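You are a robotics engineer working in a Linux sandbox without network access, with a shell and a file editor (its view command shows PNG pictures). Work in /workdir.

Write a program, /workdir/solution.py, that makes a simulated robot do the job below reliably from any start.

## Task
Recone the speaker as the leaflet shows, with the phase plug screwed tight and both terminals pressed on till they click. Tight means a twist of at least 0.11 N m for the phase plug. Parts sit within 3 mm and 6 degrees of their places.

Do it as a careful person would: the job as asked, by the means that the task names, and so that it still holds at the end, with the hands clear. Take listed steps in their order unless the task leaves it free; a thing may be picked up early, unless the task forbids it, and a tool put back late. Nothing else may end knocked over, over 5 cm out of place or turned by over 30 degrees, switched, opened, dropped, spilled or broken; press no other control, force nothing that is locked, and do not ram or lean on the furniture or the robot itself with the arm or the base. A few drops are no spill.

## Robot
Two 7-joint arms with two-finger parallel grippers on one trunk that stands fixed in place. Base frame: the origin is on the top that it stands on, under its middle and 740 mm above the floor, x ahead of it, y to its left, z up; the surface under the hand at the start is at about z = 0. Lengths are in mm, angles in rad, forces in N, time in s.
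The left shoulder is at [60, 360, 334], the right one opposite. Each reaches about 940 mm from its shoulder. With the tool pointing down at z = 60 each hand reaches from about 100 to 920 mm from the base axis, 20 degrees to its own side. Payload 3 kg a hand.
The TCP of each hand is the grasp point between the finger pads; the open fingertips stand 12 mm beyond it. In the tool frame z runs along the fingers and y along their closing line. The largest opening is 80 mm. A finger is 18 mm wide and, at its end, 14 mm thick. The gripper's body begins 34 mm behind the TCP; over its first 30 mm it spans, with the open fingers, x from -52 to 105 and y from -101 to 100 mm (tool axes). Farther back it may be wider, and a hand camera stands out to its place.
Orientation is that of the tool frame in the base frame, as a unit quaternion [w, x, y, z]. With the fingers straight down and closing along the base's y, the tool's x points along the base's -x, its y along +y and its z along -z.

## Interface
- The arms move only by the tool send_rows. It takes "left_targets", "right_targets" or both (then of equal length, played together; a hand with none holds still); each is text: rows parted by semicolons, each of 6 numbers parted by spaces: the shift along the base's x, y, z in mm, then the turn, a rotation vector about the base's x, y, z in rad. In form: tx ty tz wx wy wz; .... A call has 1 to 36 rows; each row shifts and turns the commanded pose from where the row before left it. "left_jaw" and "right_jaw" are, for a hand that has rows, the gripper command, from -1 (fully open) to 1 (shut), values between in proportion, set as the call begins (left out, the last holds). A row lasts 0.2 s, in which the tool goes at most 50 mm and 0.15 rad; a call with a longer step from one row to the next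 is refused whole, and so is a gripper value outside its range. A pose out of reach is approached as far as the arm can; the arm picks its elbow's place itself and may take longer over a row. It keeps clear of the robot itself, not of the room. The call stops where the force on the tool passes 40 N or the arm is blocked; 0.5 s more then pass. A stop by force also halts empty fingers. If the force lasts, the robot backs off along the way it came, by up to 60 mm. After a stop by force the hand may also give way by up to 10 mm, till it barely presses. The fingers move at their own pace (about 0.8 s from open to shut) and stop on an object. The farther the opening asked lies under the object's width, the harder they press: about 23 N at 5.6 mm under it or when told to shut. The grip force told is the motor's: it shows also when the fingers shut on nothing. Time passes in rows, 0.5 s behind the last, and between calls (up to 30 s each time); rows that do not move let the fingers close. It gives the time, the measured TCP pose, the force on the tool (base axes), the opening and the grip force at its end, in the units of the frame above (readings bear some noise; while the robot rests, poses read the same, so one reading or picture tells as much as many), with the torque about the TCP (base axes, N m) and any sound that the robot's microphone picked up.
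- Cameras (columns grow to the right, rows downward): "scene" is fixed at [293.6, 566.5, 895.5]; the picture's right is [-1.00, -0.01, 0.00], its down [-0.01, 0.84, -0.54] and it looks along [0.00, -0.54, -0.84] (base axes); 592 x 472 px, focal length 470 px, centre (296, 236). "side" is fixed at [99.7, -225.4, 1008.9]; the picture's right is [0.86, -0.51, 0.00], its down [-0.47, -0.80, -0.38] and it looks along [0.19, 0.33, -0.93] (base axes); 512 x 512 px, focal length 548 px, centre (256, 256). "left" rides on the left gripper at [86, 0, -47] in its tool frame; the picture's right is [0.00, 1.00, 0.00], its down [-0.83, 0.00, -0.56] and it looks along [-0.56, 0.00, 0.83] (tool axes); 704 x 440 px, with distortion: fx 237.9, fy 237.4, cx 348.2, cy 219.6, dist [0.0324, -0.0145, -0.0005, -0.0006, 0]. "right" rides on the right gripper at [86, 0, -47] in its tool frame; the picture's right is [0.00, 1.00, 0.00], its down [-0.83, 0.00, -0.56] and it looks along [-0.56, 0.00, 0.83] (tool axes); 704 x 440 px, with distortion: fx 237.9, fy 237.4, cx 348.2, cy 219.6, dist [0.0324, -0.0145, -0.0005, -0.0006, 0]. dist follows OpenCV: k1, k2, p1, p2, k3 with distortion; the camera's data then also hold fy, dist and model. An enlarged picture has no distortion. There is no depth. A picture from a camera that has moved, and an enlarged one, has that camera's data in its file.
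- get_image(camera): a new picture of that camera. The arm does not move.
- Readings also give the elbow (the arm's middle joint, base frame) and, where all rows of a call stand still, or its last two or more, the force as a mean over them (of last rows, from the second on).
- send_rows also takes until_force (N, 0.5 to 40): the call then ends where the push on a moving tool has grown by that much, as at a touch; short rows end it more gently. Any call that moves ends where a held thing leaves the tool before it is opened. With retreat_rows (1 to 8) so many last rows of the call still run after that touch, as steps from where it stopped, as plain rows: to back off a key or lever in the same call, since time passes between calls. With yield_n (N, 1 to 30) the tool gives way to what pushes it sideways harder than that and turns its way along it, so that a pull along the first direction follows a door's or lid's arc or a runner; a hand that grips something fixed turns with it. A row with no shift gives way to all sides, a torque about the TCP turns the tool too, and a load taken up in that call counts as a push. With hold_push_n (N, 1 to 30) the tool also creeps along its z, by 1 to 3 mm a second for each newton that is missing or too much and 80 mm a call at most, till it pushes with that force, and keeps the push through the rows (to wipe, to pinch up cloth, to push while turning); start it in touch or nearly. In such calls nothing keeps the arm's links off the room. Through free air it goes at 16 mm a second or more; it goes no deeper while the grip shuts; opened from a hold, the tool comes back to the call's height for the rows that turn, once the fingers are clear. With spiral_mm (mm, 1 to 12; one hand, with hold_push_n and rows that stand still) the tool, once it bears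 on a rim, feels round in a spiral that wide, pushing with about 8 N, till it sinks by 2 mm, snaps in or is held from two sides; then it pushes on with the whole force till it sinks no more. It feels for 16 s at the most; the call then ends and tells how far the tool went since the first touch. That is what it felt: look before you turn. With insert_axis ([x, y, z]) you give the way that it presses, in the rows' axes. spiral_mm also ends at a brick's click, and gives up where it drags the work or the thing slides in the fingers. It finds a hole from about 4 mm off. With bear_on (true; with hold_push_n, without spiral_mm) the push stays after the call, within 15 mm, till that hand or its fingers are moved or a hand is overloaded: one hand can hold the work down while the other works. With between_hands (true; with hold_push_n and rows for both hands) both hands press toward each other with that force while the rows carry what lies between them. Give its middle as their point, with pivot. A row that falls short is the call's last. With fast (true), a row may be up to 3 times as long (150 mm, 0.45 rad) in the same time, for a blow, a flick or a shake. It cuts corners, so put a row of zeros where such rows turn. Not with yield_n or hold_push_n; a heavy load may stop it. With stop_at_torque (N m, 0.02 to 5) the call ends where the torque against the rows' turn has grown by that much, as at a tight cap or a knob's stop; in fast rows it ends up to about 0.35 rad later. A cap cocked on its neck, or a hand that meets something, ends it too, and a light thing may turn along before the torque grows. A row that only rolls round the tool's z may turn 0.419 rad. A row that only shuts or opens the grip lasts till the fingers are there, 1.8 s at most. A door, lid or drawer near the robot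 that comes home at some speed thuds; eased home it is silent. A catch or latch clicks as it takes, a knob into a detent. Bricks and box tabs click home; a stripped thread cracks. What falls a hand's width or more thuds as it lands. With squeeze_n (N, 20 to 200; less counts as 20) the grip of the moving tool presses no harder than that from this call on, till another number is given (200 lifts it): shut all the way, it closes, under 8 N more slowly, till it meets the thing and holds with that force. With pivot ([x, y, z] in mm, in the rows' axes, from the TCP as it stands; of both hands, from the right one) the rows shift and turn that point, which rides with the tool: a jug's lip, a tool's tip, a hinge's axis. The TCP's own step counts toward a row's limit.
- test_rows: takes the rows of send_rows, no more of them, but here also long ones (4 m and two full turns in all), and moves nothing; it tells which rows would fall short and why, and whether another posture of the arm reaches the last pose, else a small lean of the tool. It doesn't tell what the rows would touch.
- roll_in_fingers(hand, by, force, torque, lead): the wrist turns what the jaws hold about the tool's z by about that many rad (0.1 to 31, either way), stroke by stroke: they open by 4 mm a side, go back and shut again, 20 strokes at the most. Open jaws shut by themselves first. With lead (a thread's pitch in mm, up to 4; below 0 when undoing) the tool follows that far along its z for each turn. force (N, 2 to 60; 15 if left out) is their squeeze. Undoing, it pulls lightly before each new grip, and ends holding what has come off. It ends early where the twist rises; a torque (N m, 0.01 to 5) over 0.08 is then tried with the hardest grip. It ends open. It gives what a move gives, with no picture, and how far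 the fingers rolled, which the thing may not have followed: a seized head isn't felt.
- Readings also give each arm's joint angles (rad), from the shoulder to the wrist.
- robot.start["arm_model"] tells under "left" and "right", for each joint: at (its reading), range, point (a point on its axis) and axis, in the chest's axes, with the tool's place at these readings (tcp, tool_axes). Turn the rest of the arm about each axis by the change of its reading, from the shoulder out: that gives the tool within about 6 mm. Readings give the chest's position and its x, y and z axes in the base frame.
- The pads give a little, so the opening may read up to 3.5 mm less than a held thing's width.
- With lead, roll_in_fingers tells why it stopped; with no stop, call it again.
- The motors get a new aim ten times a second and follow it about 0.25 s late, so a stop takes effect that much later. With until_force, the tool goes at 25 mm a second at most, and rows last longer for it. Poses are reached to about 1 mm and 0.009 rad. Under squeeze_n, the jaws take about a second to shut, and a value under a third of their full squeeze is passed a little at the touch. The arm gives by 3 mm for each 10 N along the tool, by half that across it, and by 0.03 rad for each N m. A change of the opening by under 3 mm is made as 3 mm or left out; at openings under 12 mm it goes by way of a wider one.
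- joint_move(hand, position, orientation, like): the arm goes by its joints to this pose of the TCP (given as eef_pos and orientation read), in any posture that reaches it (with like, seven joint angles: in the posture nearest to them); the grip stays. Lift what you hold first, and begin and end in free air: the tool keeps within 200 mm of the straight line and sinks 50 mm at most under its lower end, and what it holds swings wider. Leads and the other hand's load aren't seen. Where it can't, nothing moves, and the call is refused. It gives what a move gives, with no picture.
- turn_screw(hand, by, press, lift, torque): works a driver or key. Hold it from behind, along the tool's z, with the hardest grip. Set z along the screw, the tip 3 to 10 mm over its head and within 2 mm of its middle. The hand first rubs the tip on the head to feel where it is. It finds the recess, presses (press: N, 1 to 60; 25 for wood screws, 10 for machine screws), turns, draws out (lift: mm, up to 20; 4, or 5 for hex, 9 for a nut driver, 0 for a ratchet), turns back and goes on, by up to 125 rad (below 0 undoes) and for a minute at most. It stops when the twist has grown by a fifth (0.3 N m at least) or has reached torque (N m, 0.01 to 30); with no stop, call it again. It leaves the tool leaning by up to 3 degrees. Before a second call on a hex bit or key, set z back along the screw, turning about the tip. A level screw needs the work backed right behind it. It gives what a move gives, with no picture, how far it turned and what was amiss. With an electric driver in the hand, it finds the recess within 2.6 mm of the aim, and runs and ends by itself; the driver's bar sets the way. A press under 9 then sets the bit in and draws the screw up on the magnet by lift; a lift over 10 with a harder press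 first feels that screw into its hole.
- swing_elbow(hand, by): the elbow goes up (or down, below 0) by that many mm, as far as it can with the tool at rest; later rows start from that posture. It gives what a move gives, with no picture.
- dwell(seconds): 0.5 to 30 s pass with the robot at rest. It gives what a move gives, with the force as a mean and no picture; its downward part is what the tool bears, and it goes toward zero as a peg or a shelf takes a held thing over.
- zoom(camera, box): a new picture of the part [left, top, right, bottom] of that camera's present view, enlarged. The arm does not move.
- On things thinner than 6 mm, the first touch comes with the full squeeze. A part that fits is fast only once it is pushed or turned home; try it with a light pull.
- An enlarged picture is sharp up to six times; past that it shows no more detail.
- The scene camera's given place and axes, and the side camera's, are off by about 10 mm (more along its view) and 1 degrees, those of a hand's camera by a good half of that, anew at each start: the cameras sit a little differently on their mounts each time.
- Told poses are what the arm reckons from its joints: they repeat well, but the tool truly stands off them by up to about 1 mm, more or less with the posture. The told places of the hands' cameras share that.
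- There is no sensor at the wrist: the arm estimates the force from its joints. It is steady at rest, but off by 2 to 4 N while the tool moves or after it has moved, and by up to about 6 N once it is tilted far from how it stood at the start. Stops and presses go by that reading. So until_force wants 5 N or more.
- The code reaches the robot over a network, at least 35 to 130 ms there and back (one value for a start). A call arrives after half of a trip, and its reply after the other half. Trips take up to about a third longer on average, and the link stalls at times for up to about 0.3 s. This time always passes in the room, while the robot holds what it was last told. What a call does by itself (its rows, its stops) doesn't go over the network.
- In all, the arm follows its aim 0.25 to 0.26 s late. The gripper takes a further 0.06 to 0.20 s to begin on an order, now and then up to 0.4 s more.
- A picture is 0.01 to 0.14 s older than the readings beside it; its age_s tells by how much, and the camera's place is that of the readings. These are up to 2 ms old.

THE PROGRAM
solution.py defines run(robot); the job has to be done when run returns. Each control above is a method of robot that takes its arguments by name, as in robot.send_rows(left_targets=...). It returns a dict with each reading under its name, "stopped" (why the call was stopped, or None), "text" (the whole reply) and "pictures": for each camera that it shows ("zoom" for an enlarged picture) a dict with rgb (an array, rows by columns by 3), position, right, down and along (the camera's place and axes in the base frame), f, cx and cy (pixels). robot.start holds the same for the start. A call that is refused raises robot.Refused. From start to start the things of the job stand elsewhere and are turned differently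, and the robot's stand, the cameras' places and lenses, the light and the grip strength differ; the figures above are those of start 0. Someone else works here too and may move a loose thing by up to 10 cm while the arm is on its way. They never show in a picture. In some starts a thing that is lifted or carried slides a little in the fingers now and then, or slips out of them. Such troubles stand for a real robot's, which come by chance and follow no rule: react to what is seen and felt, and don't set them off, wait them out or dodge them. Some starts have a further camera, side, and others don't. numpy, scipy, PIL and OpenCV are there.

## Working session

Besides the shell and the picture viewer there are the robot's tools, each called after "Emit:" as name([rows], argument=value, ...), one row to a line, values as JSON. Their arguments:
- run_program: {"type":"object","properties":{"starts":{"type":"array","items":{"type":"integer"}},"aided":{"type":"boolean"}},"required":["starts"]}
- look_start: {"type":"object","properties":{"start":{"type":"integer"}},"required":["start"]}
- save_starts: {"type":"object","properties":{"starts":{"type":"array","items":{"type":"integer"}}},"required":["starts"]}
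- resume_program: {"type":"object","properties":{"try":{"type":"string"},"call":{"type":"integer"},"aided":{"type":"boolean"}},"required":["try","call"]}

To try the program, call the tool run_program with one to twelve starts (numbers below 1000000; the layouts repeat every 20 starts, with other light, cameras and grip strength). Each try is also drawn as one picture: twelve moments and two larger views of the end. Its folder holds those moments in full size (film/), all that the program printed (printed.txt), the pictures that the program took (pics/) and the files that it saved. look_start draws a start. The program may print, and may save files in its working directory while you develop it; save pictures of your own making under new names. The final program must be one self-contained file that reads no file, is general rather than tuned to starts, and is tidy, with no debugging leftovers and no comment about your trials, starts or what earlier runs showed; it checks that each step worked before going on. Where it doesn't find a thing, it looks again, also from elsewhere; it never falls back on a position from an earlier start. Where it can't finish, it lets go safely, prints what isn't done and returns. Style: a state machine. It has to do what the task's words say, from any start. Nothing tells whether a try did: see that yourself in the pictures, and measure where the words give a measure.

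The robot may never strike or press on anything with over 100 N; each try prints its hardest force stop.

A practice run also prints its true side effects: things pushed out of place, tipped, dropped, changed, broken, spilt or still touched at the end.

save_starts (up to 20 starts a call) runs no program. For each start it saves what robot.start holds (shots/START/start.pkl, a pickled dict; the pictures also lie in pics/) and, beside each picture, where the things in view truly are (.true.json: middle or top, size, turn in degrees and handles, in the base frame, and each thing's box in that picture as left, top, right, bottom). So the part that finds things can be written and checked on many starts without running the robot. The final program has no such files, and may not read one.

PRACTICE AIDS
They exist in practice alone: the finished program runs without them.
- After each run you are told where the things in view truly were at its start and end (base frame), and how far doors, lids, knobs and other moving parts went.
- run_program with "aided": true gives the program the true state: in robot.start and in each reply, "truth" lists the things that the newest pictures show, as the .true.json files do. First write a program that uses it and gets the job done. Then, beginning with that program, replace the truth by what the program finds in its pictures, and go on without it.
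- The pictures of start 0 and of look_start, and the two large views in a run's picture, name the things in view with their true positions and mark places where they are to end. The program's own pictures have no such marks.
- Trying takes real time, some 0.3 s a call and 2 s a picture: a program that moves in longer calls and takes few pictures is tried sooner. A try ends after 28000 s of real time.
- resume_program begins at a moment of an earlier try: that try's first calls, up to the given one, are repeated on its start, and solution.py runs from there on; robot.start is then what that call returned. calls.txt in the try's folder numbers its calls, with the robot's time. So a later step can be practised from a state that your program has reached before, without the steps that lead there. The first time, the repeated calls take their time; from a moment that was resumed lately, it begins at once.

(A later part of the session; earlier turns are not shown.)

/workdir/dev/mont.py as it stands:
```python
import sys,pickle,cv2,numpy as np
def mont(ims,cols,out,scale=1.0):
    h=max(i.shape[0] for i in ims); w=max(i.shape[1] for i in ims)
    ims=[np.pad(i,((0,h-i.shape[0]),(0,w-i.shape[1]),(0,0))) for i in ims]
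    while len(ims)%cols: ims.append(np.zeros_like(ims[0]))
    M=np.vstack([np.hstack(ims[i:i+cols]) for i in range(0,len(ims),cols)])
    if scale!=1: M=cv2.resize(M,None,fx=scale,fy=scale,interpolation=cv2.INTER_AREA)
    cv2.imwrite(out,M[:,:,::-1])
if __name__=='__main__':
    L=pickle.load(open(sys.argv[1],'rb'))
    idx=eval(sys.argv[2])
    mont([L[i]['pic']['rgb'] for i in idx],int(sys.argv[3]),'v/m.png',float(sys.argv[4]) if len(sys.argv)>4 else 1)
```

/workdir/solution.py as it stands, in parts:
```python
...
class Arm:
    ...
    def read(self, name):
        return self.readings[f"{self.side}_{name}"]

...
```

View /workdir/runs/038_start1018/film.png

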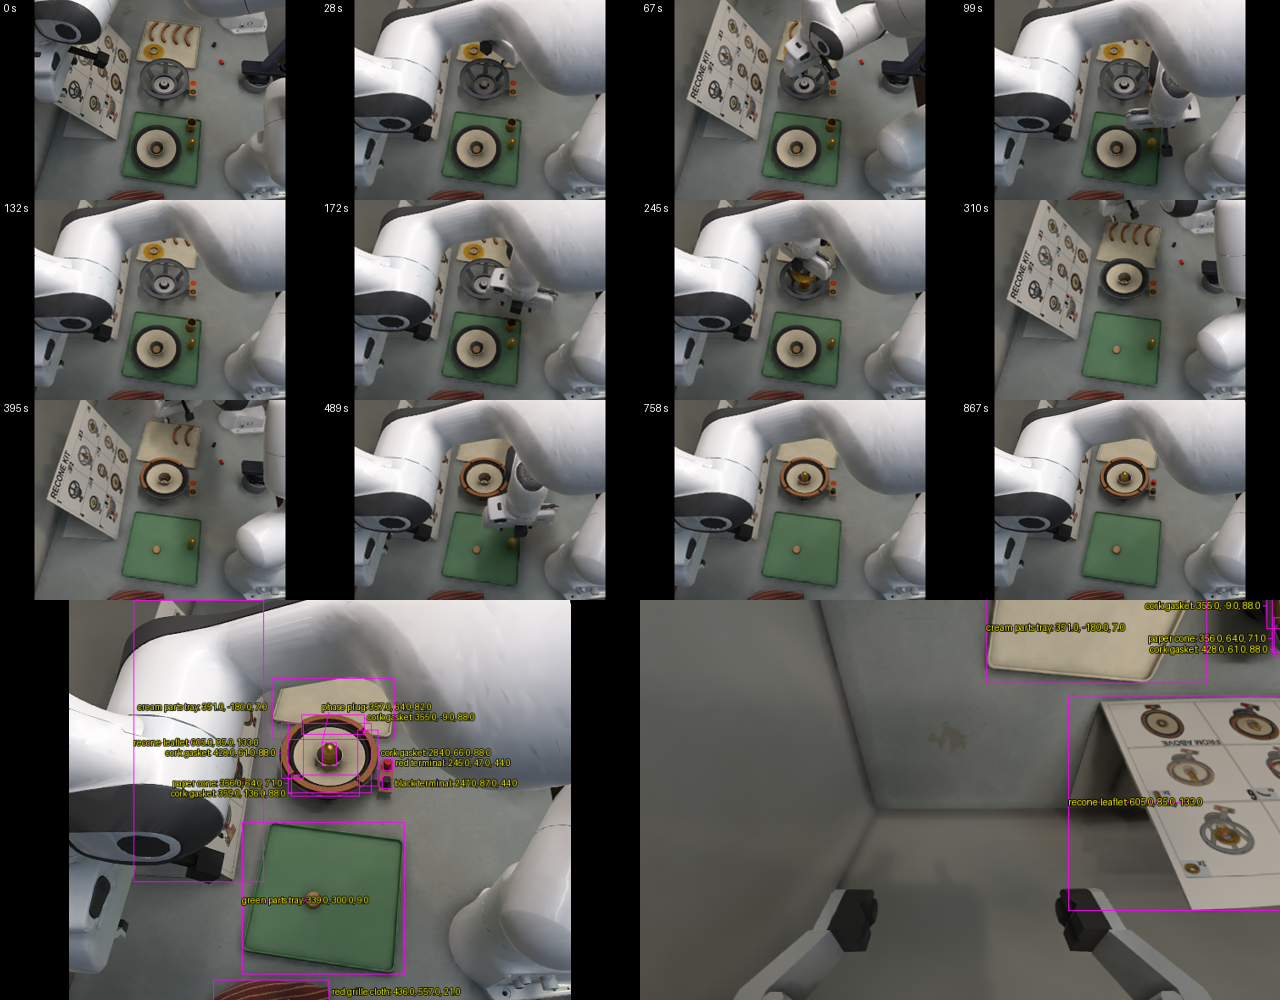

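Emit:
run_program(starts=[1100,1101,1102,1103,1104,1105,1106,1107,1108,1109])

```text
start 1100: the program ran to its end; ended at 825 s after 509 calls; force stops 0; side effects: none; picture: runs/039_start1100/film.png
truly, at the start (base frame, mm): voice coil middle [250.0, 218.0, 30.0], turned -88.0 degrees; yellow spider middle [423.0, -151.0, 11.0], turned -100.0 degrees; paper cone middle [354.0, 321.0, 20.0], turned -88.0 degrees; cork gasket middle [430.0, -271.0, 11.0], turned -100.0 degrees; cork gasket middle [377.0, -261.0, 11.0], turned -100.0 degrees; cork gasket middle [323.0, -252.0, 11.0], turned -100.0 degrees; cork gasket middle [270.0, -242.0, 11.0], turned -100.0 degrees; phase plug middle [228.0, 295.0, 18.0], turned -82.0 degrees; red terminal middle [102.0, -102.0, 8.0], turned -92.0 degrees; black terminal middle [277.0, -111.0, 13.0], turned 54.0 degrees; recone leaflet middle [610.0, 75.0, 133.0], turned -90.0 degrees; cream parts tray middle [353.0, -202.0, 7.0], turned -100.0 degrees; speaker basket middle [340.0, 65.0, 43.0], turned -90.0 degrees; green parts tray middle [333.0, 302.0, 9.0], turned -88.0 degrees
truly, at the end (base frame, mm): voice coil middle [357.0, 65.0, 37.0], turned -109.0 degrees; yellow spider middle [357.0, 66.0, 50.0], turned -80.0 degrees; paper cone middle [356.0, 65.0, 71.0], turned -98.0 degrees; cork gasket middle [284.0, 65.0, 88.0], turned 89.0 degrees; cork gasket middle [428.0, 64.0, 88.0], turned -90.0 degrees; cork gasket middle [356.0, 137.0, 88.0], turned 0.0 degrees; cork gasket middle [357.0, -7.0, 88.0], turned 180.0 degrees; phase plug middle [356.0, 65.0, 82.0], turned 4.0 degrees; red terminal middle [245.0, 45.0, 44.0], turned -91.0 degrees; black terminal middle [246.0, 85.0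, 44.0], turned -146.0 degrees; red grille cloth middle [436.0, 557.0, 21.0], its own corners [[453.0, 646.0, 1.0], [517.0, 549.0, 1.0], [337.0, 503.0, 1.0], [368.0, 551.0, 37.0]], 23% lying open; cream parts tray middle [353.0, -202.0, 7.0], turned -100.0 degrees; green parts tray middle [332.0, 302.0, 9.0], turned -88.0 degrees

start 1101: the program ran to its end; ended at 903 s after 567 calls; force stops 0; side effects: none; picture: runs/039_start1101/film.png
truly, at the start (base frame, mm): voice coil middle [260.0, 228.0, 30.0], turned -90.0 degrees; yellow spider middle [414.0, -124.0, 11.0], turned -90.0 degrees; paper cone middle [367.0, 328.0, 20.0], turned -90.0 degrees; cork gasket middle [442.0, -240.0, 11.0], turned -90.0 degrees; cork gasket middle [388.0, -240.0, 11.0], turned -90.0 degrees; cork gasket middle [334.0, -240.0, 11.0], turned -90.0 degrees; cork gasket middle [280.0, -240.0, 11.0], turned -90.0 degrees; phase plug middle [246.0, 360.0, 18.0], turned 75.0 degrees; red terminal middle [241.0, -145.0, 13.0], turned 179.0 degrees; black terminal middle [169.0, -210.0, 8.0], turned 104.0 degrees; recone leaflet middle [607.0, 15.0, 133.0], turned -92.0 degrees; cream parts tray middle [354.0, -186.0, 7.0], turned -90.0 degrees; speaker basket middle [340.0, 65.0, 43.0], turned -90.0 degrees; green parts tray middle [345.0, 310.0, 9.0], turned -90.0 degrees
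truly, at the end (base frame, mm): voice coil middle [357.0, 65.0, 37.0], turned -110.0 degrees; yellow spider middle [356.0, 65.0, 50.0], turned -80.0 degrees; paper cone middle [356.0, 65.0, 71.0], turned -90.0 degrees; cork gasket middle [357.0, -8.0, 88.0], turned 179.0 degrees; cork gasket middle [428.0, 64.0, 88.0], turned -90.0 degrees; cork gasket middle [285.0, 65.0, 88.0], turned 89.0 degrees; cork gasket middle [357.0, 137.0, 88.0], turned 0.0 degrees; phase plug middle [357.0, 65.0, 82.0], turned -32.0 degrees; red terminal middle [246.0, 45.0, 44.0], turned -88.0 degrees; black terminal middle [246.0, 85.0, 44.0], turned -163.0 degrees; red grille cloth middle [436.0, 557.0, 21.0], its own corners [[453.0, 646.0, 1.0], [517.0, 549.0, 1.0], [337.0, 503.0, 1.0], [368.0, 551.0, 37.0]], 23% lying open; green parts tray middle [345.0, 310.0, 9.0], turned -90.0 degrees; cream parts tray middle [354.0, -186.0, 7.0], turned -90.0 degrees

start 1102: the program ran to its end; ended at 788 s after 472 calls; force stops 0; side effects: none; picture: runs/039_start1102/film.png
truly, at the start (base frame, mm): voice coil middle [260.0, 228.0, 30.0], turned -90.0 degrees; yellow spider middle [422.0, -112.0, 11.0], turned -88.0 degrees; paper cone middle [367.0, 328.0, 20.0], turned -90.0 degrees; cork gasket middle [453.0, -227.0, 11.0], turned -88.0 degrees; cork gasket middle [399.0, -229.0, 11.0], turned -88.0 degrees; cork gasket middle [345.0, -230.0, 11.0], turned -88.0 degrees; cork gasket middle [291.0, -232.0, 11.0], turned -88.0 degrees; phase plug middle [253.0, 298.0, 36.0], turned -90.0 degrees; red terminal middle [281.0, -70.0, 13.0], turned -13.0 degrees; black terminal middle [202.0, -141.0, 8.0], turned -25.0 degrees; recone leaflet middle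 [605.0, 78.0, 133.0], turned -90.0 degrees; speaker basket middle [340.0, 65.0, 43.0], turned -90.0 degrees; green parts tray middle [345.0, 310.0, 9.0], turned -90.0 degrees; cream parts tray middle [363.0, -176.0, 7.0], turned -88.0 degrees
truly, at the end (base frame, mm): voice coil middle [357.0, 65.0, 37.0], turned -109.0 degrees; yellow spider middle [357.0, 65.0, 50.0], turned -97.0 degrees; paper cone middle [357.0, 64.0, 71.0], turned -99.0 degrees; cork gasket middle [284.0, 64.0, 88.0], turned 90.0 degrees; cork gasket middle [429.0, 65.0, 88.0], turned -90.0 degrees; cork gasket middle [355.0, 137.0, 88.0], turned 1.0 degrees; cork gasket middle [358.0, -7.0, 88.0], turned -179.0 degrees; phase plug middle [356.0, 65.0, 82.0], turned -89.0 degrees; red terminal middle [245.0, 44.0, 44.0], turned -33.0 degrees; black terminal middle [245.0, 84.0, 44.0], turned -135.0 degrees; red grille cloth middle [436.0, 557.0, 21.0], its own corners [[453.0, 646.0, 1.0], [517.0, 549.0, 1.0], [337.0, 503.0, 1.0], [368.0, 551.0, 37.0]], 23% lying open; green parts tray middle [345.0, 310.0, 9.0], turned -90.0 degrees; cream parts tray middle [363.0, -176.0, 7.0], turned -88.0 degrees; recone leaflet middle [605.0, 78.0, 133.0], turned -90.0 degrees

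start 1103: the program ran to its end; ended at 845 s after 515 calls; force stops 0; side effects: none; picture: runs/039_start1103/film.png
truly, at the start (base frame, mm): voice coil middle [259.0, 222.0, 30.0], turned -90.0 degrees; yellow spider middle [405.0, -128.0, 11.0], turned -90.0 degrees; paper cone middle [380.0, 262.0, 20.0], turned 4.0 degrees; cork gasket middle [433.0, -244.0, 11.0], turned -90.0 degrees; cork gasket middle [379.0, -244.0, 11.0], turned -90.0 degrees; cork gasket middle [325.0, -244.0, 11.0], turned -90.0 degrees; cork gasket middle [271.0, -244.0, 11.0], turned -90.0 degrees; phase plug middle [252.0, 347.0, 18.0], turned 66.0 degrees; red terminal middle [184.0, -175.0, 8.0], turned -106.0 degrees; black terminal middle [261.0, -155.0, 13.0], turned -113.0 degrees; cream parts tray middle [345.0, -190.0, 7.0], turned -90.0 degrees; recone leaflet middle [611.0, 77.0, 133.0], turned -89.0 degrees; green parts tray middle [344.0, 304.0, 9.0], turned -90.0 degrees; speaker basket middle [340.0, 65.0, 43.0], turned -90.0 degrees
truly, at the end (base frame, mm): voice coil middle [358.0, 66.0, 37.0], turned -109.0 degrees; yellow spider middle [357.0, 67.0, 50.0], turned -79.0 degrees; paper cone middle [358.0, 66.0, 71.0], turned 6.0 degrees; cork gasket middle [430.0, 68.0, 88.0], turned -89.0 degrees; cork gasket middle [359.0, -6.0, 88.0], turned -179.0 degrees; cork gasket middle [285.0, 64.0, 88.0], turned 91.0 degrees; cork gasket middle [356.0, 138.0, 88.0], turned 1.0 degrees; phase plug middle [357.0, 66.0, 82.0], turned -34.0 degrees; red terminal middle [246.0, 44.0, 44.0], turned -115.0 degrees; black terminal middle [246.0, 84.0, 44.0], turned -50.0 degrees; red grille cloth middle [436.0, 557.0, 21.0], its own corners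 [[453.0, 646.0, 1.0], [517.0, 549.0, 1.0], [337.0, 503.0, 1.0], [368.0, 551.0, 37.0]], 23% lying open; green parts tray middle [344.0, 304.0, 9.0], turned -90.0 degrees; cream parts tray middle [345.0, -190.0, 7.0], turned -90.0 degrees; recone leaflet middle [611.0, 77.0, 133.0], turned -89.0 degrees

start 1104: the program ran to its end; ended at 850 s after 527 calls; force stops 0; side effects: none; picture: runs/039_start1104/film.png
truly, at the start (base frame, mm): voice coil middle [260.0, 228.0, 30.0], turned -90.0 degrees; yellow spider middle [407.0, -120.0, 11.0], turned -90.0 degrees; paper cone middle [367.0, 328.0, 20.0], turned -90.0 degrees; cork gasket middle [434.0, -236.0, 11.0], turned -90.0 degrees; cork gasket middle [380.0, -236.0, 11.0], turned -90.0 degrees; cork gasket middle [326.0, -236.0, 11.0], turned -90.0 degrees; cork gasket middle [273.0, -234.0, 11.0], turned 89.0 degrees; phase plug middle [259.0, 370.0, 18.0], turned -49.0 degrees; red terminal middle [125.0, -106.0, 8.0], turned 109.0 degrees; black terminal middle [113.0, -144.0, 8.0], turned 13.0 degrees; recone leaflet middle [601.0, 53.0, 133.0], turned -87.0 degrees; green parts tray middle [345.0, 310.0, 9.0], turned -90.0 degrees; speaker basket middle [340.0, 65.0, 43.0], turned -90.0 degrees; cream parts tray middle [347.0, -182.0, 7.0], turned -90.0 degrees; red grille cloth middle [436.0, 557.0, 21.0], its own corners [[453.0, 646.0, 1.0], [517.0, 550.0, 1.0], [337.0, 503.0, 1.0], [367.0, 551.0, 37.0]], 23% lying open
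truly, at the end (base frame, mm): voice coil middle [358.0, 65.0, 37.0], turned -111.0 degrees; yellow spider middle [358.0, 64.0, 50.0], turned -90.0 degrees; paper cone middle [357.0, 65.0, 71.0], turned -90.0 degrees; cork gasket middle [358.0, 137.0, 88.0], turned 0.0 degrees; cork gasket middle [285.0, 65.0, 88.0], turned 90.0 degrees; cork gasket middle [429.0, 64.0, 88.0], turned -90.0 degrees; cork gasket middle [356.0, -7.0, 88.0], turned 180.0 degrees; phase plug middle [357.0, 65.0, 82.0], turned -91.0 degrees; red terminal middle [246.0, 45.0, 44.0], turned -34.0 degrees; black terminal middle [246.0, 85.0, 44.0], turned -141.0 degrees; red grille cloth middle [436.0, 557.0, 21.0], its own corners [[453.0, 646.0, 1.0], [517.0, 550.0, 1.0], [337.0, 503.0, 1.0], [367.0, 551.0, 37.0]], 23% lying open; green parts tray middle [345.0, 310.0, 9.0], turned -90.0 degrees; cream parts tray middle [347.0, -182.0, 7.0], turned -90.0 degrees

start 1105: the program ran to its end; ended at 892 s after 531 calls; force stops 0; side effects: none; picture: runs/039_start1105/film.png
truly, at the start (base frame, mm): voice coil middle [260.0, 228.0, 30.0], turned -90.0 degrees; yellow spider middle [421.0, -133.0, 11.0], turned -91.0 degrees; paper cone middle [367.0, 328.0, 20.0], turned -90.0 degrees; cork gasket middle [447.0, -249.0, 11.0], turned -91.0 degrees; cork gasket middle [393.0, -248.0, 11.0], turned -91.0 degrees; cork gasket middle [339.0, -247.0, 11.0], turned -91.0 degrees; cork gasket middle [285.0, -246.0, 11.0], turned -91.0 degrees; phase plug middle [266.0, 335.0, 18.0], turned 29.0 degrees; red terminal middle [252.0, -163.0, 13.0], turned 75.0 degrees; black terminal middle [175.0, -133.0, 8.0], turned 67.0 degrees; recone leaflet middle [610.0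, 75.0, 133.0], turned -90.0 degrees; cream parts tray middle [360.0, -194.0, 7.0], turned -91.0 degrees; speaker basket middle [340.0, 65.0, 43.0], turned -90.0 degrees
truly, at the end (base frame, mm): voice coil middle [357.0, 65.0, 37.0], turned -111.0 degrees; yellow spider middle [357.0, 65.0, 50.0], turned -72.0 degrees; paper cone middle [357.0, 65.0, 71.0], turned -90.0 degrees; cork gasket middle [285.0, 66.0, 88.0], turned 90.0 degrees; cork gasket middle [429.0, 64.0, 88.0], turned -90.0 degrees; cork gasket middle [357.0, 137.0, 88.0], turned 0.0 degrees; cork gasket middle [357.0, -7.0, 88.0], turned 180.0 degrees; phase plug middle [356.0, 65.0, 82.0], turned 118.0 degrees; red terminal middle [245.0, 45.0, 44.0], turned -33.0 degrees; black terminal middle [246.0, 85.0, 44.0], turned -180.0 degrees; red grille cloth middle [436.0, 557.0, 21.0], its own corners [[453.0, 646.0, 1.0], [517.0, 549.0, 1.0], [337.0, 503.0, 1.0], [368.0, 551.0, 37.0]], 23% lying open; green parts tray middle [345.0, 310.0, 9.0], turned -90.0 degrees; cream parts tray middle [360.0, -194.0, 7.0], turned -91.0 degrees

start 1106: the program ran to its end; ended at 851 s after 516 calls; force stops 0; side effects: none; picture: runs/039_start1106/film.png
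truly, at the start (base frame, mm): voice coil middle [260.0, 228.0, 30.0], turned -90.0 degrees; yellow spider middle [405.0, -110.0, 11.0], turned -88.0 degrees; paper cone middle [367.0, 328.0, 20.0], turned -90.0 degrees; cork gasket middle [437.0, -225.0, 11.0], turned -88.0 degrees; cork gasket middle [383.0, -227.0, 11.0], turned -88.0 degrees; cork gasket middle [329.0, -229.0, 11.0], turned -88.0 degrees; cork gasket middle [275.0, -231.0, 11.0], turned -88.0 degrees; phase plug middle [253.0, 298.0, 36.0], turned -90.0 degrees; red terminal middle [157.0, -116.0, 8.0], turned -16.0 degrees; black terminal middle [134.0, -210.0, 8.0], turned -123.0 degrees; recone leaflet middle [602.0, 43.0, 133.0], turned -88.0 degrees; speaker basket middle [340.0, 65.0, 43.0], turned -90.0 degrees; green parts tray middle [345.0, 310.0, 9.0], turned -90.0 degrees; cream parts tray middle [347.0, -174.0, 7.0], turned -88.0 degrees
truly, at the end (base frame, mm): voice coil middle [357.0, 66.0, 37.0], turned -110.0 degrees; yellow spider middle [357.0, 65.0, 50.0], turned -87.0 degrees; paper cone middle [356.0, 66.0, 71.0], turned -90.0 degrees; cork gasket middle [284.0, 66.0, 88.0], turned 90.0 degrees; cork gasket middle [428.0, 65.0, 88.0], turned -90.0 degrees; cork gasket middle [357.0, -7.0, 88.0], turned 179.0 degrees; cork gasket middle [356.0, 137.0, 88.0], turned 0.0 degrees; phase plug middle [357.0, 65.0, 82.0], turned -116.0 degrees; red terminal middle [246.0, 45.0, 44.0], turned -31.0 degrees; black terminal middle [246.0, 85.0, 44.0], turned -117.0 degrees; red grille cloth middle [436.0, 557.0, 21.0], its own corners [[453.0, 646.0, 1.0], [517.0, 549.0, 1.0], [337.0, 503.0, 1.0], [368.0, 551.0, 37.0]], 23% lying open; green parts tray middle [345.0, 310.0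, 9.0], turned -90.0 degrees; cream parts tray middle [347.0, -174.0, 7.0], turned -88.0 degrees

start 1107: the program ran to its end; ended at 773 s after 466 calls; force stops 0; side effects: none; picture: runs/039_start1107/film.png
truly, at the start (base frame, mm): voice coil middle [260.0, 228.0, 30.0], turned -90.0 degrees; yellow spider middle [429.0, -126.0, 11.0], turned -94.0 degrees; paper cone middle [367.0, 328.0, 20.0], turned -90.0 degrees; cork gasket middle [449.0, -244.0, 11.0], turned -94.0 degrees; cork gasket middle [395.0, -240.0, 11.0], turned -94.0 degrees; cork gasket middle [341.0, -236.0, 11.0], turned -94.0 degrees; cork gasket middle [287.0, -233.0, 11.0], turned -94.0 degrees; phase plug middle [253.0, 298.0, 36.0], turned -90.0 degrees; red terminal middle [132.0, -152.0, 8.0], turned 78.0 degrees; black terminal middle [170.0, -210.0, 8.0], turned -131.0 degrees; recone leaflet middle [610.0, 75.0, 133.0], turned -90.0 degrees; green parts tray middle [345.0, 310.0, 9.0], turned -90.0 degrees; speaker basket middle [340.0, 65.0, 43.0], turned -90.0 degrees; red grille cloth middle [436.0, 557.0, 21.0], its own corners [[453.0, 646.0, 1.0], [517.0, 550.0, 1.0], [337.0, 503.0, 1.0], [367.0, 551.0, 37.0]], 23% lying open
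truly, at the end (base frame, mm): voice coil middle [357.0, 64.0, 37.0], turned -113.0 degrees; yellow spider middle [356.0, 64.0, 50.0], turned -85.0 degrees; paper cone middle [356.0, 65.0, 71.0], turned -93.0 degrees; cork gasket middle [284.0, 66.0, 88.0], turned 88.0 degrees; cork gasket middle [428.0, 62.0, 88.0], turned -92.0 degrees; cork gasket middle [359.0, 137.0, 88.0], turned -2.0 degrees; cork gasket middle [354.0, -7.0, 88.0], turned 178.0 degrees; phase plug middle [356.0, 64.0, 82.0], turned -121.0 degrees; red terminal middle [245.0, 47.0, 44.0], turned -40.0 degrees; black terminal middle [246.0, 87.0, 44.0], turned -141.0 degrees; red grille cloth middle [436.0, 557.0, 21.0], its own corners [[453.0, 646.0, 1.0], [517.0, 550.0, 1.0], [337.0, 503.0, 1.0], [367.0, 551.0, 37.0]], 23% lying open; green parts tray middle [345.0, 310.0, 9.0], turned -90.0 degrees; cream parts tray middle [365.0, -184.0, 7.0], turned -94.0 degrees

start 1108: the program ran to its end; ended at 835 s after 516 calls; force stops 0; side effects: none; picture: runs/039_start1108/film.png
truly, at the start (base frame, mm): voice coil middle [260.0, 228.0, 30.0], turned -90.0 degrees; yellow spider middle [418.0, -136.0, 11.0], turned -97.0 degrees; paper cone middle [367.0, 328.0, 20.0], turned -90.0 degrees; cork gasket middle [432.0, -255.0, 11.0], turned -97.0 degrees; cork gasket middle [378.0, -248.0, 11.0], turned -97.0 degrees; cork gasket middle [325.0, -242.0, 11.0], turned -97.0 degrees; cork gasket middle [271.0, -235.0, 11.0], turned -97.0 degrees; phase plug middle [239.0, 337.0, 18.0], turned -96.0 degrees; red terminal middle [159.0, -181.0, 8.0], turned -75.0 degrees; black terminal middle [267.0, -135.0, 13.0], turned 26.0 degrees; recone leaflet middle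 [610.0, 75.0, 133.0], turned -90.0 degrees; green parts tray middle [345.0, 310.0, 9.0], turned -90.0 degrees; speaker basket middle [340.0, 65.0, 43.0], turned -90.0 degrees; red grille cloth middle [436.0, 557.0, 21.0], its own corners [[453.0, 646.0, 1.0], [517.0, 549.0, 1.0], [337.0, 503.0, 1.0], [368.0, 551.0, 37.0]], 23% lying open; cream parts tray middle [351.0, -191.0, 7.0], turned -97.0 degrees
truly, at the end (base frame, mm): voice coil middle [357.0, 64.0, 37.0], turned -110.0 degrees; yellow spider middle [356.0, 65.0, 50.0], turned -77.0 degrees; paper cone middle [358.0, 64.0, 71.0], turned -100.0 degrees; cork gasket middle [284.0, 65.0, 88.0], turned 89.0 degrees; cork gasket middle [430.0, 65.0, 88.0], turned -90.0 degrees; cork gasket middle [357.0, 137.0, 88.0], turned 1.0 degrees; cork gasket middle [356.0, -7.0, 88.0], turned 179.0 degrees; phase plug middle [357.0, 65.0, 82.0], turned -9.0 degrees; red terminal middle [246.0, 45.0, 44.0], turned -27.0 degrees; black terminal middle [246.0, 85.0, 44.0], turned -116.0 degrees; red grille cloth middle [436.0, 557.0, 21.0], its own corners [[453.0, 646.0, 1.0], [517.0, 549.0, 1.0], [337.0, 503.0, 1.0], [368.0, 551.0, 37.0]], 23% lying open; green parts tray middle [345.0, 310.0, 9.0], turned -90.0 degrees; cream parts tray middle [351.0, -191.0, 7.0], turned -97.0 degrees

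start 1109: the program ran to its end; ended at 969 s after 577 calls; force stops 0; side effects: none; picture: runs/039_start1109/film.png
truly, at the start (base frame, mm): voice coil middle [269.0, 228.0, 30.0], turned -87.0 degrees; yellow spider middle [415.0, -130.0, 11.0], turned -90.0 degrees; paper cone middle [371.0, 333.0, 20.0], turned -87.0 degrees; cork gasket middle [442.0, -246.0, 11.0], turned -90.0 degrees; cork gasket middle [388.0, -245.0, 11.0], turned -90.0 degrees; cork gasket middle [334.0, -245.0, 11.0], turned -90.0 degrees; cork gasket middle [252.0, -256.0, 11.0], turned 105.0 degrees; phase plug middle [259.0, 297.0, 36.0], turned -87.0 degrees; red terminal middle [115.0, -112.0, 8.0], turned 99.0 degrees; black terminal middle [247.0, -97.0, 13.0], turned -144.0 degrees; recone leaflet middle [600.0, 32.0, 133.0], turned -90.0 degrees; cream parts tray middle [355.0, -191.0, 7.0], turned -90.0 degrees; green parts tray middle [350.0, 314.0, 9.0], turned -87.0 degrees; red grille cloth middle [436.0, 557.0, 21.0], its own corners [[453.0, 646.0, 1.0], [517.0, 549.0, 1.0], [337.0, 503.0, 1.0], [368.0, 551.0, 37.0]], 23% lying open; speaker basket middle [340.0, 65.0, 43.0], turned -90.0 degrees
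truly, at the end (base frame, mm): voice coil middle [357.0, 65.0, 37.0], turned -140.0 degrees; yellow spider middle [358.0, 66.0, 50.0], turned -80.0 degrees; paper cone middle [357.0, 65.0, 71.0], turned -84.0 degrees; cork gasket middle [285.0, 66.0, 88.0], turned 90.0 degrees; cork gasket middle [357.0, 137.0, 88.0], turned 0.0 degrees; cork gasket middle [429.0, 64.0, 88.0], turned -90.0 degrees; cork gasket middle [357.0, -7.0, 88.0], turned 180.0 degrees; phase plug middle [357.0, 65.0, 82.0], turned -75.0 degrees; red terminal middle [246.0, 45.0, 44.0], turned -34.0 degrees; black terminal middle [246.0, 85.0, 44.0], turned -143.0 degrees; red grille cloth middle [436.0, 557.0, 21.0], its own corners [[453.0, 646.0, 1.0], [517.0, 549.0, 1.0], [337.0, 503.0, 1.0], [368.0, 551.0, 37.0]], 23% lying open; green parts tray middle [350.0, 314.0, 9.0], turned -87.0 degrees; cream parts tray middle [355.0, -191.0, 7.0], turned -90.0 degrees
```

```bash
cd /workdir && cmp solution.py dev/final_038.py && echo same && wc -l solution.py && python3 -c "import ast;ast.parse(open('solution.py').read());print('parses')" && grep -nE "open\(|truth|pickle|np\.load|imread|np\.save|imwrite" solution.py | head; ls runs | tail -22; for d in runs/03[89]*; do echo "$d $(wc -l < $d/calls.txt) printed: $(cat $d/printed.txt 2>/dev/null | tr '\n' ' ' | cut -c1-150)"; done
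```

```text
same
1863 solution.py
parses
037_start915
037_start916
038_start1010
038_start1011
038_start1012
038_start1013
038_start1014
038_start1015
038_start1016
038_start1017
038_start1018
038_start1019
039_start1100
039_start1101
039_start1102
039_start1103
039_start1104
039_start1105
039_start1106
039_start1107
039_start1108
039_start1109
runs/038_start1010 513 printed: 
runs/038_start1011 609 printed: 
runs/038_start1012 532 printed: 
runs/038_start1013 529 printed: 
runs/038_start1014 516 printed: 
runs/038_start1015 522 printed: 
runs/038_start1016 575 printed: 
runs/038_start1017 483 printed: 
runs/038_start1018 493 printed: 
runs/038_start1019 488 printed: 
runs/039_start1100 509 printed: 
runs/039_start1101 567 printed: 
runs/039_start1102 472 printed: 
runs/039_start1103 515 printed: 
runs/039_start1104 527 printed: 
runs/039_start1105 531 printed: 
runs/039_start1106 516 printed: 
runs/039_start1107 466 printed: 
runs/039_start1108 516 printed: 
runs/039_start1109 577 printed: 
```

```bash
cd /workdir && d=$(ls -d runs/039*1109* | head -1); head -30 $d/calls.txt | cut -c1-220; ls $d; ls $d/pics | head
```

```text
1 1.0 s send_rows
2 2.2 s joint_move
3 4.2 s send_rows
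4 6.2 s joint_move
5 6.4 s test_rows
6 10.0 s send_rows
7 10.1 s zoom
8 11.0 s test_rows
9 15.0 s send_rows
10 15.1 s zoom
11 15.5 s test_rows
12 18.9 s send_rows
13 19.0 s zoom
14 19.4 s test_rows
15 22.6 s send_rows
16 22.7 s zoom
17 23.2 s test_rows
18 26.6 s send_rows
19 26.7 s zoom
20 27.3 s test_rows
21 32.3 s send_rows
22 32.4 s zoom
23 33.0 s test_rows
24 39.2 s send_rows
25 39.3 s zoom
26 40.7 s test_rows
27 45.1 s send_rows
28 46.0 s joint_move
29 46.1 s test_rows
30 49.0 s send_rows
calls.txt
film
film.png
pics
printed.txt
solution.py
000_left.json
000_left.png
000_right.json
000_right.png
000_scene.json
000_scene.png
000_side.json
000_side.png
008_zoom.json
008_zoom.png
```

```bash
cd /workdir && cat dev/pm.py; grep -nE "^class |^def |^    def " solution.py | sed -n 1,200p
```

```text
import sys,glob,cv2,numpy as np
sys.path.insert(0,'dev')
from mont import mont
run,first,last,cols,scale=sys.argv[1],int(sys.argv[2]),int(sys.argv[3]),int(sys.argv[4]),float(sys.argv[5])
ims=[]
for f in sorted(glob.glob('runs/%s/pics/*.png'%run)):
    n=int(f.split('/')[-1].split('_')[0])
    if first<=n<=last:
        im=cv2.resize(cv2.imread(f)[:,:,::-1].copy(),(704,440)); cv2.putText(im,str(n),(5,35),0,1.3,(255,255,0),3); ims.append(im)
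mont(ims,cols,'v/m.png',scale)
25:def shift(x=0.0, y=0.0, z=0.0):
31:def turn(x=0.0, y=0.0, z=0.0):
38:def nudge(step):
43:def rotation_between(start, end):
49:def raised(pose, height):
53:def invert(pose):
57:def apply(pose, points):
61:def difference(start, end):
67:def length(vectors):
71:def lean(pose, other=np.eye(4)):
76:def angles(count, span=2 * math.pi):
80:def heading_of(vector):
84:def grid(low, high, spacing):
90:def from_quaternion(w, x, y, z):
95:def to_quaternion(pose):
101:def pointing(heading=0.0, tilt=0.0):
110:class Box:
111:    def __init__(self, low, high, at=np.eye(4), drawn=True):
115:    def _ticks(self, axis, spacing):
119:    def surface(self, spacing):
126:    def edges(self, eye, spacing):
137:    def hides(self, points, eye):
145:class Lathe:
151:    def __init__(self, profile, rings=(), at=np.eye(4), span=math.pi, outlined=False):
158:    def _sections(self, spacing):
165:    def _ring(self, radius, height, spacing):
171:    def surface(self, spacing):
175:    def edges(self, eye, spacing):
191:    def hides(self, points, eye):
217:class Grip:
228:class Model:
244:    def __post_init__(self):
254:    def marked(self):
259:    def rests(self):
266:    def _probes(self, shapes, pose):
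283:class Thing:
289:    def middle(self):
293:    def points(self):
297:    def lies(self):
301:    def become(self, other):
304:    def nudged(self, step):
308:    def flipped(self):
312:    def overlaps(self, other):
317:    def meets(self, other):
322:    def hides(self, points, eye):
332:def tray_model(colour, half_x, half_y, contrast):
344:def board_shapes(at):
349:def along_gasket(angle):
354:def terminal_model(name, colour):
410:class Seat:
437:def ramp(values, low, high):
441:def best_of(trials):
446:def sample(image, pixels):
454:def camera_pose(data):
462:class Camera:
469:class Picture:
470:    def __init__(self, data, camera, fingers):
488:    def pose(self):
492:    def eye(self):
495:    def colour(self, name):
501:    def _match(self, name):
515:    def pixels(self, seen):
519:    def project(self, points):
522:    def inside(self, pixels):
525:    def shows(self, points, things):
533:class Edges:
536:    def __init__(self, picture, things, others, reach):
569:    def moved(self, motion, mount):
575:def fit(pictures, things, others, reach, slack, axes=np.eye(4), mount_slack=None):
586:    def motions(step):
615:def propose(picture, model, places):
620:    def shade(colour, seen, probes, yaw):
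624:    def best_first(rest, span, probes):
648:def tint(picture, thing, others):
655:def coverage(pictures, thing):
661:def on_its_colour(pictures, thing):
669:def refined(picture, thing, others, reach, leaning=False):
679:def centred(measured, planned):
684:def fitted_in_hand(picture, thing, others, tool, first_hold):
686:    def fitted(pose, slack, handicap):
698:def right_way_round(picture, thing, others):
700:    def mean(image, radius, height):
725:class World:
726:    def __init__(self):
730:    def all(self, model):
733:    def loose(self, model):
736:    def others(self, *things):
739:    def forget(self, thing):
743:    def trays(self):
747:    def speaker(self):
752:    def open_seats(self):
758:    def missing(self):
763:    def place(self, seat):
770:    def lies_on_speaker(self, thing):
773:    def floor(self, points):
781:    def search(self, picture, models, others, area=BENCH):
805:    def update(self, picture, models):
827:    def complete(self, picture, models):
833:    def settled(self, thing):
840:    def sits(self, picture, part, seat):
855:    def is_propped(self, thing):
860:    def pin_down(self, picture, thing):
873:    def hunt(self, pictures, model, spot):
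891:    def follow_speaker(self, picture):
922:    def follow_board(self, picture):
931:    def follow_seat(self, picture, seat):
937:    def follow_trays(self, picture):
947:    def add_cloth(self, picture):
959:class Relief:
963:    def __init__(self, world, *without):
972:    def cells(self, points):
976:    def clears(self, points, margin, gap=None):
1001:def finger_boxes(narrow, wide):
1009:def finger_points(narrow, wide):
1013:class Arm:
1016:    def __init__(self, robot, side, readings, park):
1031:    def read(self, name):
1035:    def pose(self):
1039:    def joints(self):
1043:    def parked(self):
1046:    def distance_to(self, point):
1049:    def chain(self, joints):
1059:    def solve(self, pose, joints=None):
1077:    def links(self, joints):
1086:    def gap_to_robot(self, joints):
1095:    def call(self, control, **arguments):
1101:    def steps(self, poses, pace, turn_pace=0.13):
1109:    def targets(self, rows):
1112:    def can_follow(self, legs):
1121:    def move(self, *poses, pace=40, **options):
1136:    def rise(self, height, **options):
1139:    def steer(self, goal, pace=4):
1143:    def unwind(self):
1153:    def grip(self, opening):
1157:    def look(self, point=None, size=None):
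1185:class Take:
1203:    def release(self):
1207:def tip_depth(tilt):
1212:def quarter_turn(tilt, quarter=90 * DEG):
1217:def from_above(grip, tilt):
1221:def upright_takes(model):
1227:def gasket_takes(thing):
1242:def upside_down_takes(thing):
1251:def over_lying(thing, along, facing, tilt, lowest, aside=0):
1258:def standing_up_takes(thing, floor):
1265:def shifting_takes(thing, floor):
1280:def ways_to_take(thing, floor):
1288:def awkwardness(arm, places):
1293:def strain(arm, pose):
1300:class Planner:
1303:    def __init__(self, arms, world, *without):
1307:    def room(self, pose, narrow, wide):
1314:    def allows(self, arm, joints, margin):
1319:    def ladder(self, arm, pose, joints=None):
1329:    def reaches(self, arm, pose):
1332:    def routes(self, arm, goal, load):
1360:    def view(self, arm, point, heading, elevation, distance):
1368:    def views(self, thing, arms, wanted):
1384:    def takes(self, thing):
1406:    def is_vacant(self, seat):
1411:    def seatings(self, take):
1426:    def seaters(self, model):
1432:    def free_places(self):
1440:    def set_downs(self, take, origin):
1463:    def can_go_on(self, thing):
1488:class Job:
1489:    def __init__(self, robot):
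1500:    def arm(self):
1504:    def seat_pose(self):
1509:    def way_left(self):
1515:    def planner(self, *without):
1518:    def travel(self, arm, goal, beyond=None, loaded=False):
1530:    def park(self, arm):
1536:    def go_to_see(self, thing, arms=None, distance=190):
1544:    def sight_speaker(self, arms=None):
1555:    def calibrate(self, arm):
1569:    def sees_part(self):
1577:    def grips_part(self):
1582:    def measure_hold(self, picture=None):
1592:    def was_tried(self, take):
1597:    def let_go(self):
1603:    def survey(self):
1628:    def choose(self):
1643:    def search(self):
1656:    def hunt(self):
1671:    def inspect(self):
1683:    def approach(self):
1699:    def pick(self):
1721:    def set_down(self):
1737:    def release(self):
1744:    def carry(self):
1754:    def align(self):
1771:    def insert(self):
1787:    def screw(self):
1802:    def press(self):
1812:    def check(self):
1825:    def review(self):
1836:    def recover(self):
1844:    def give_up(self):
1849:    def finish(self):
```

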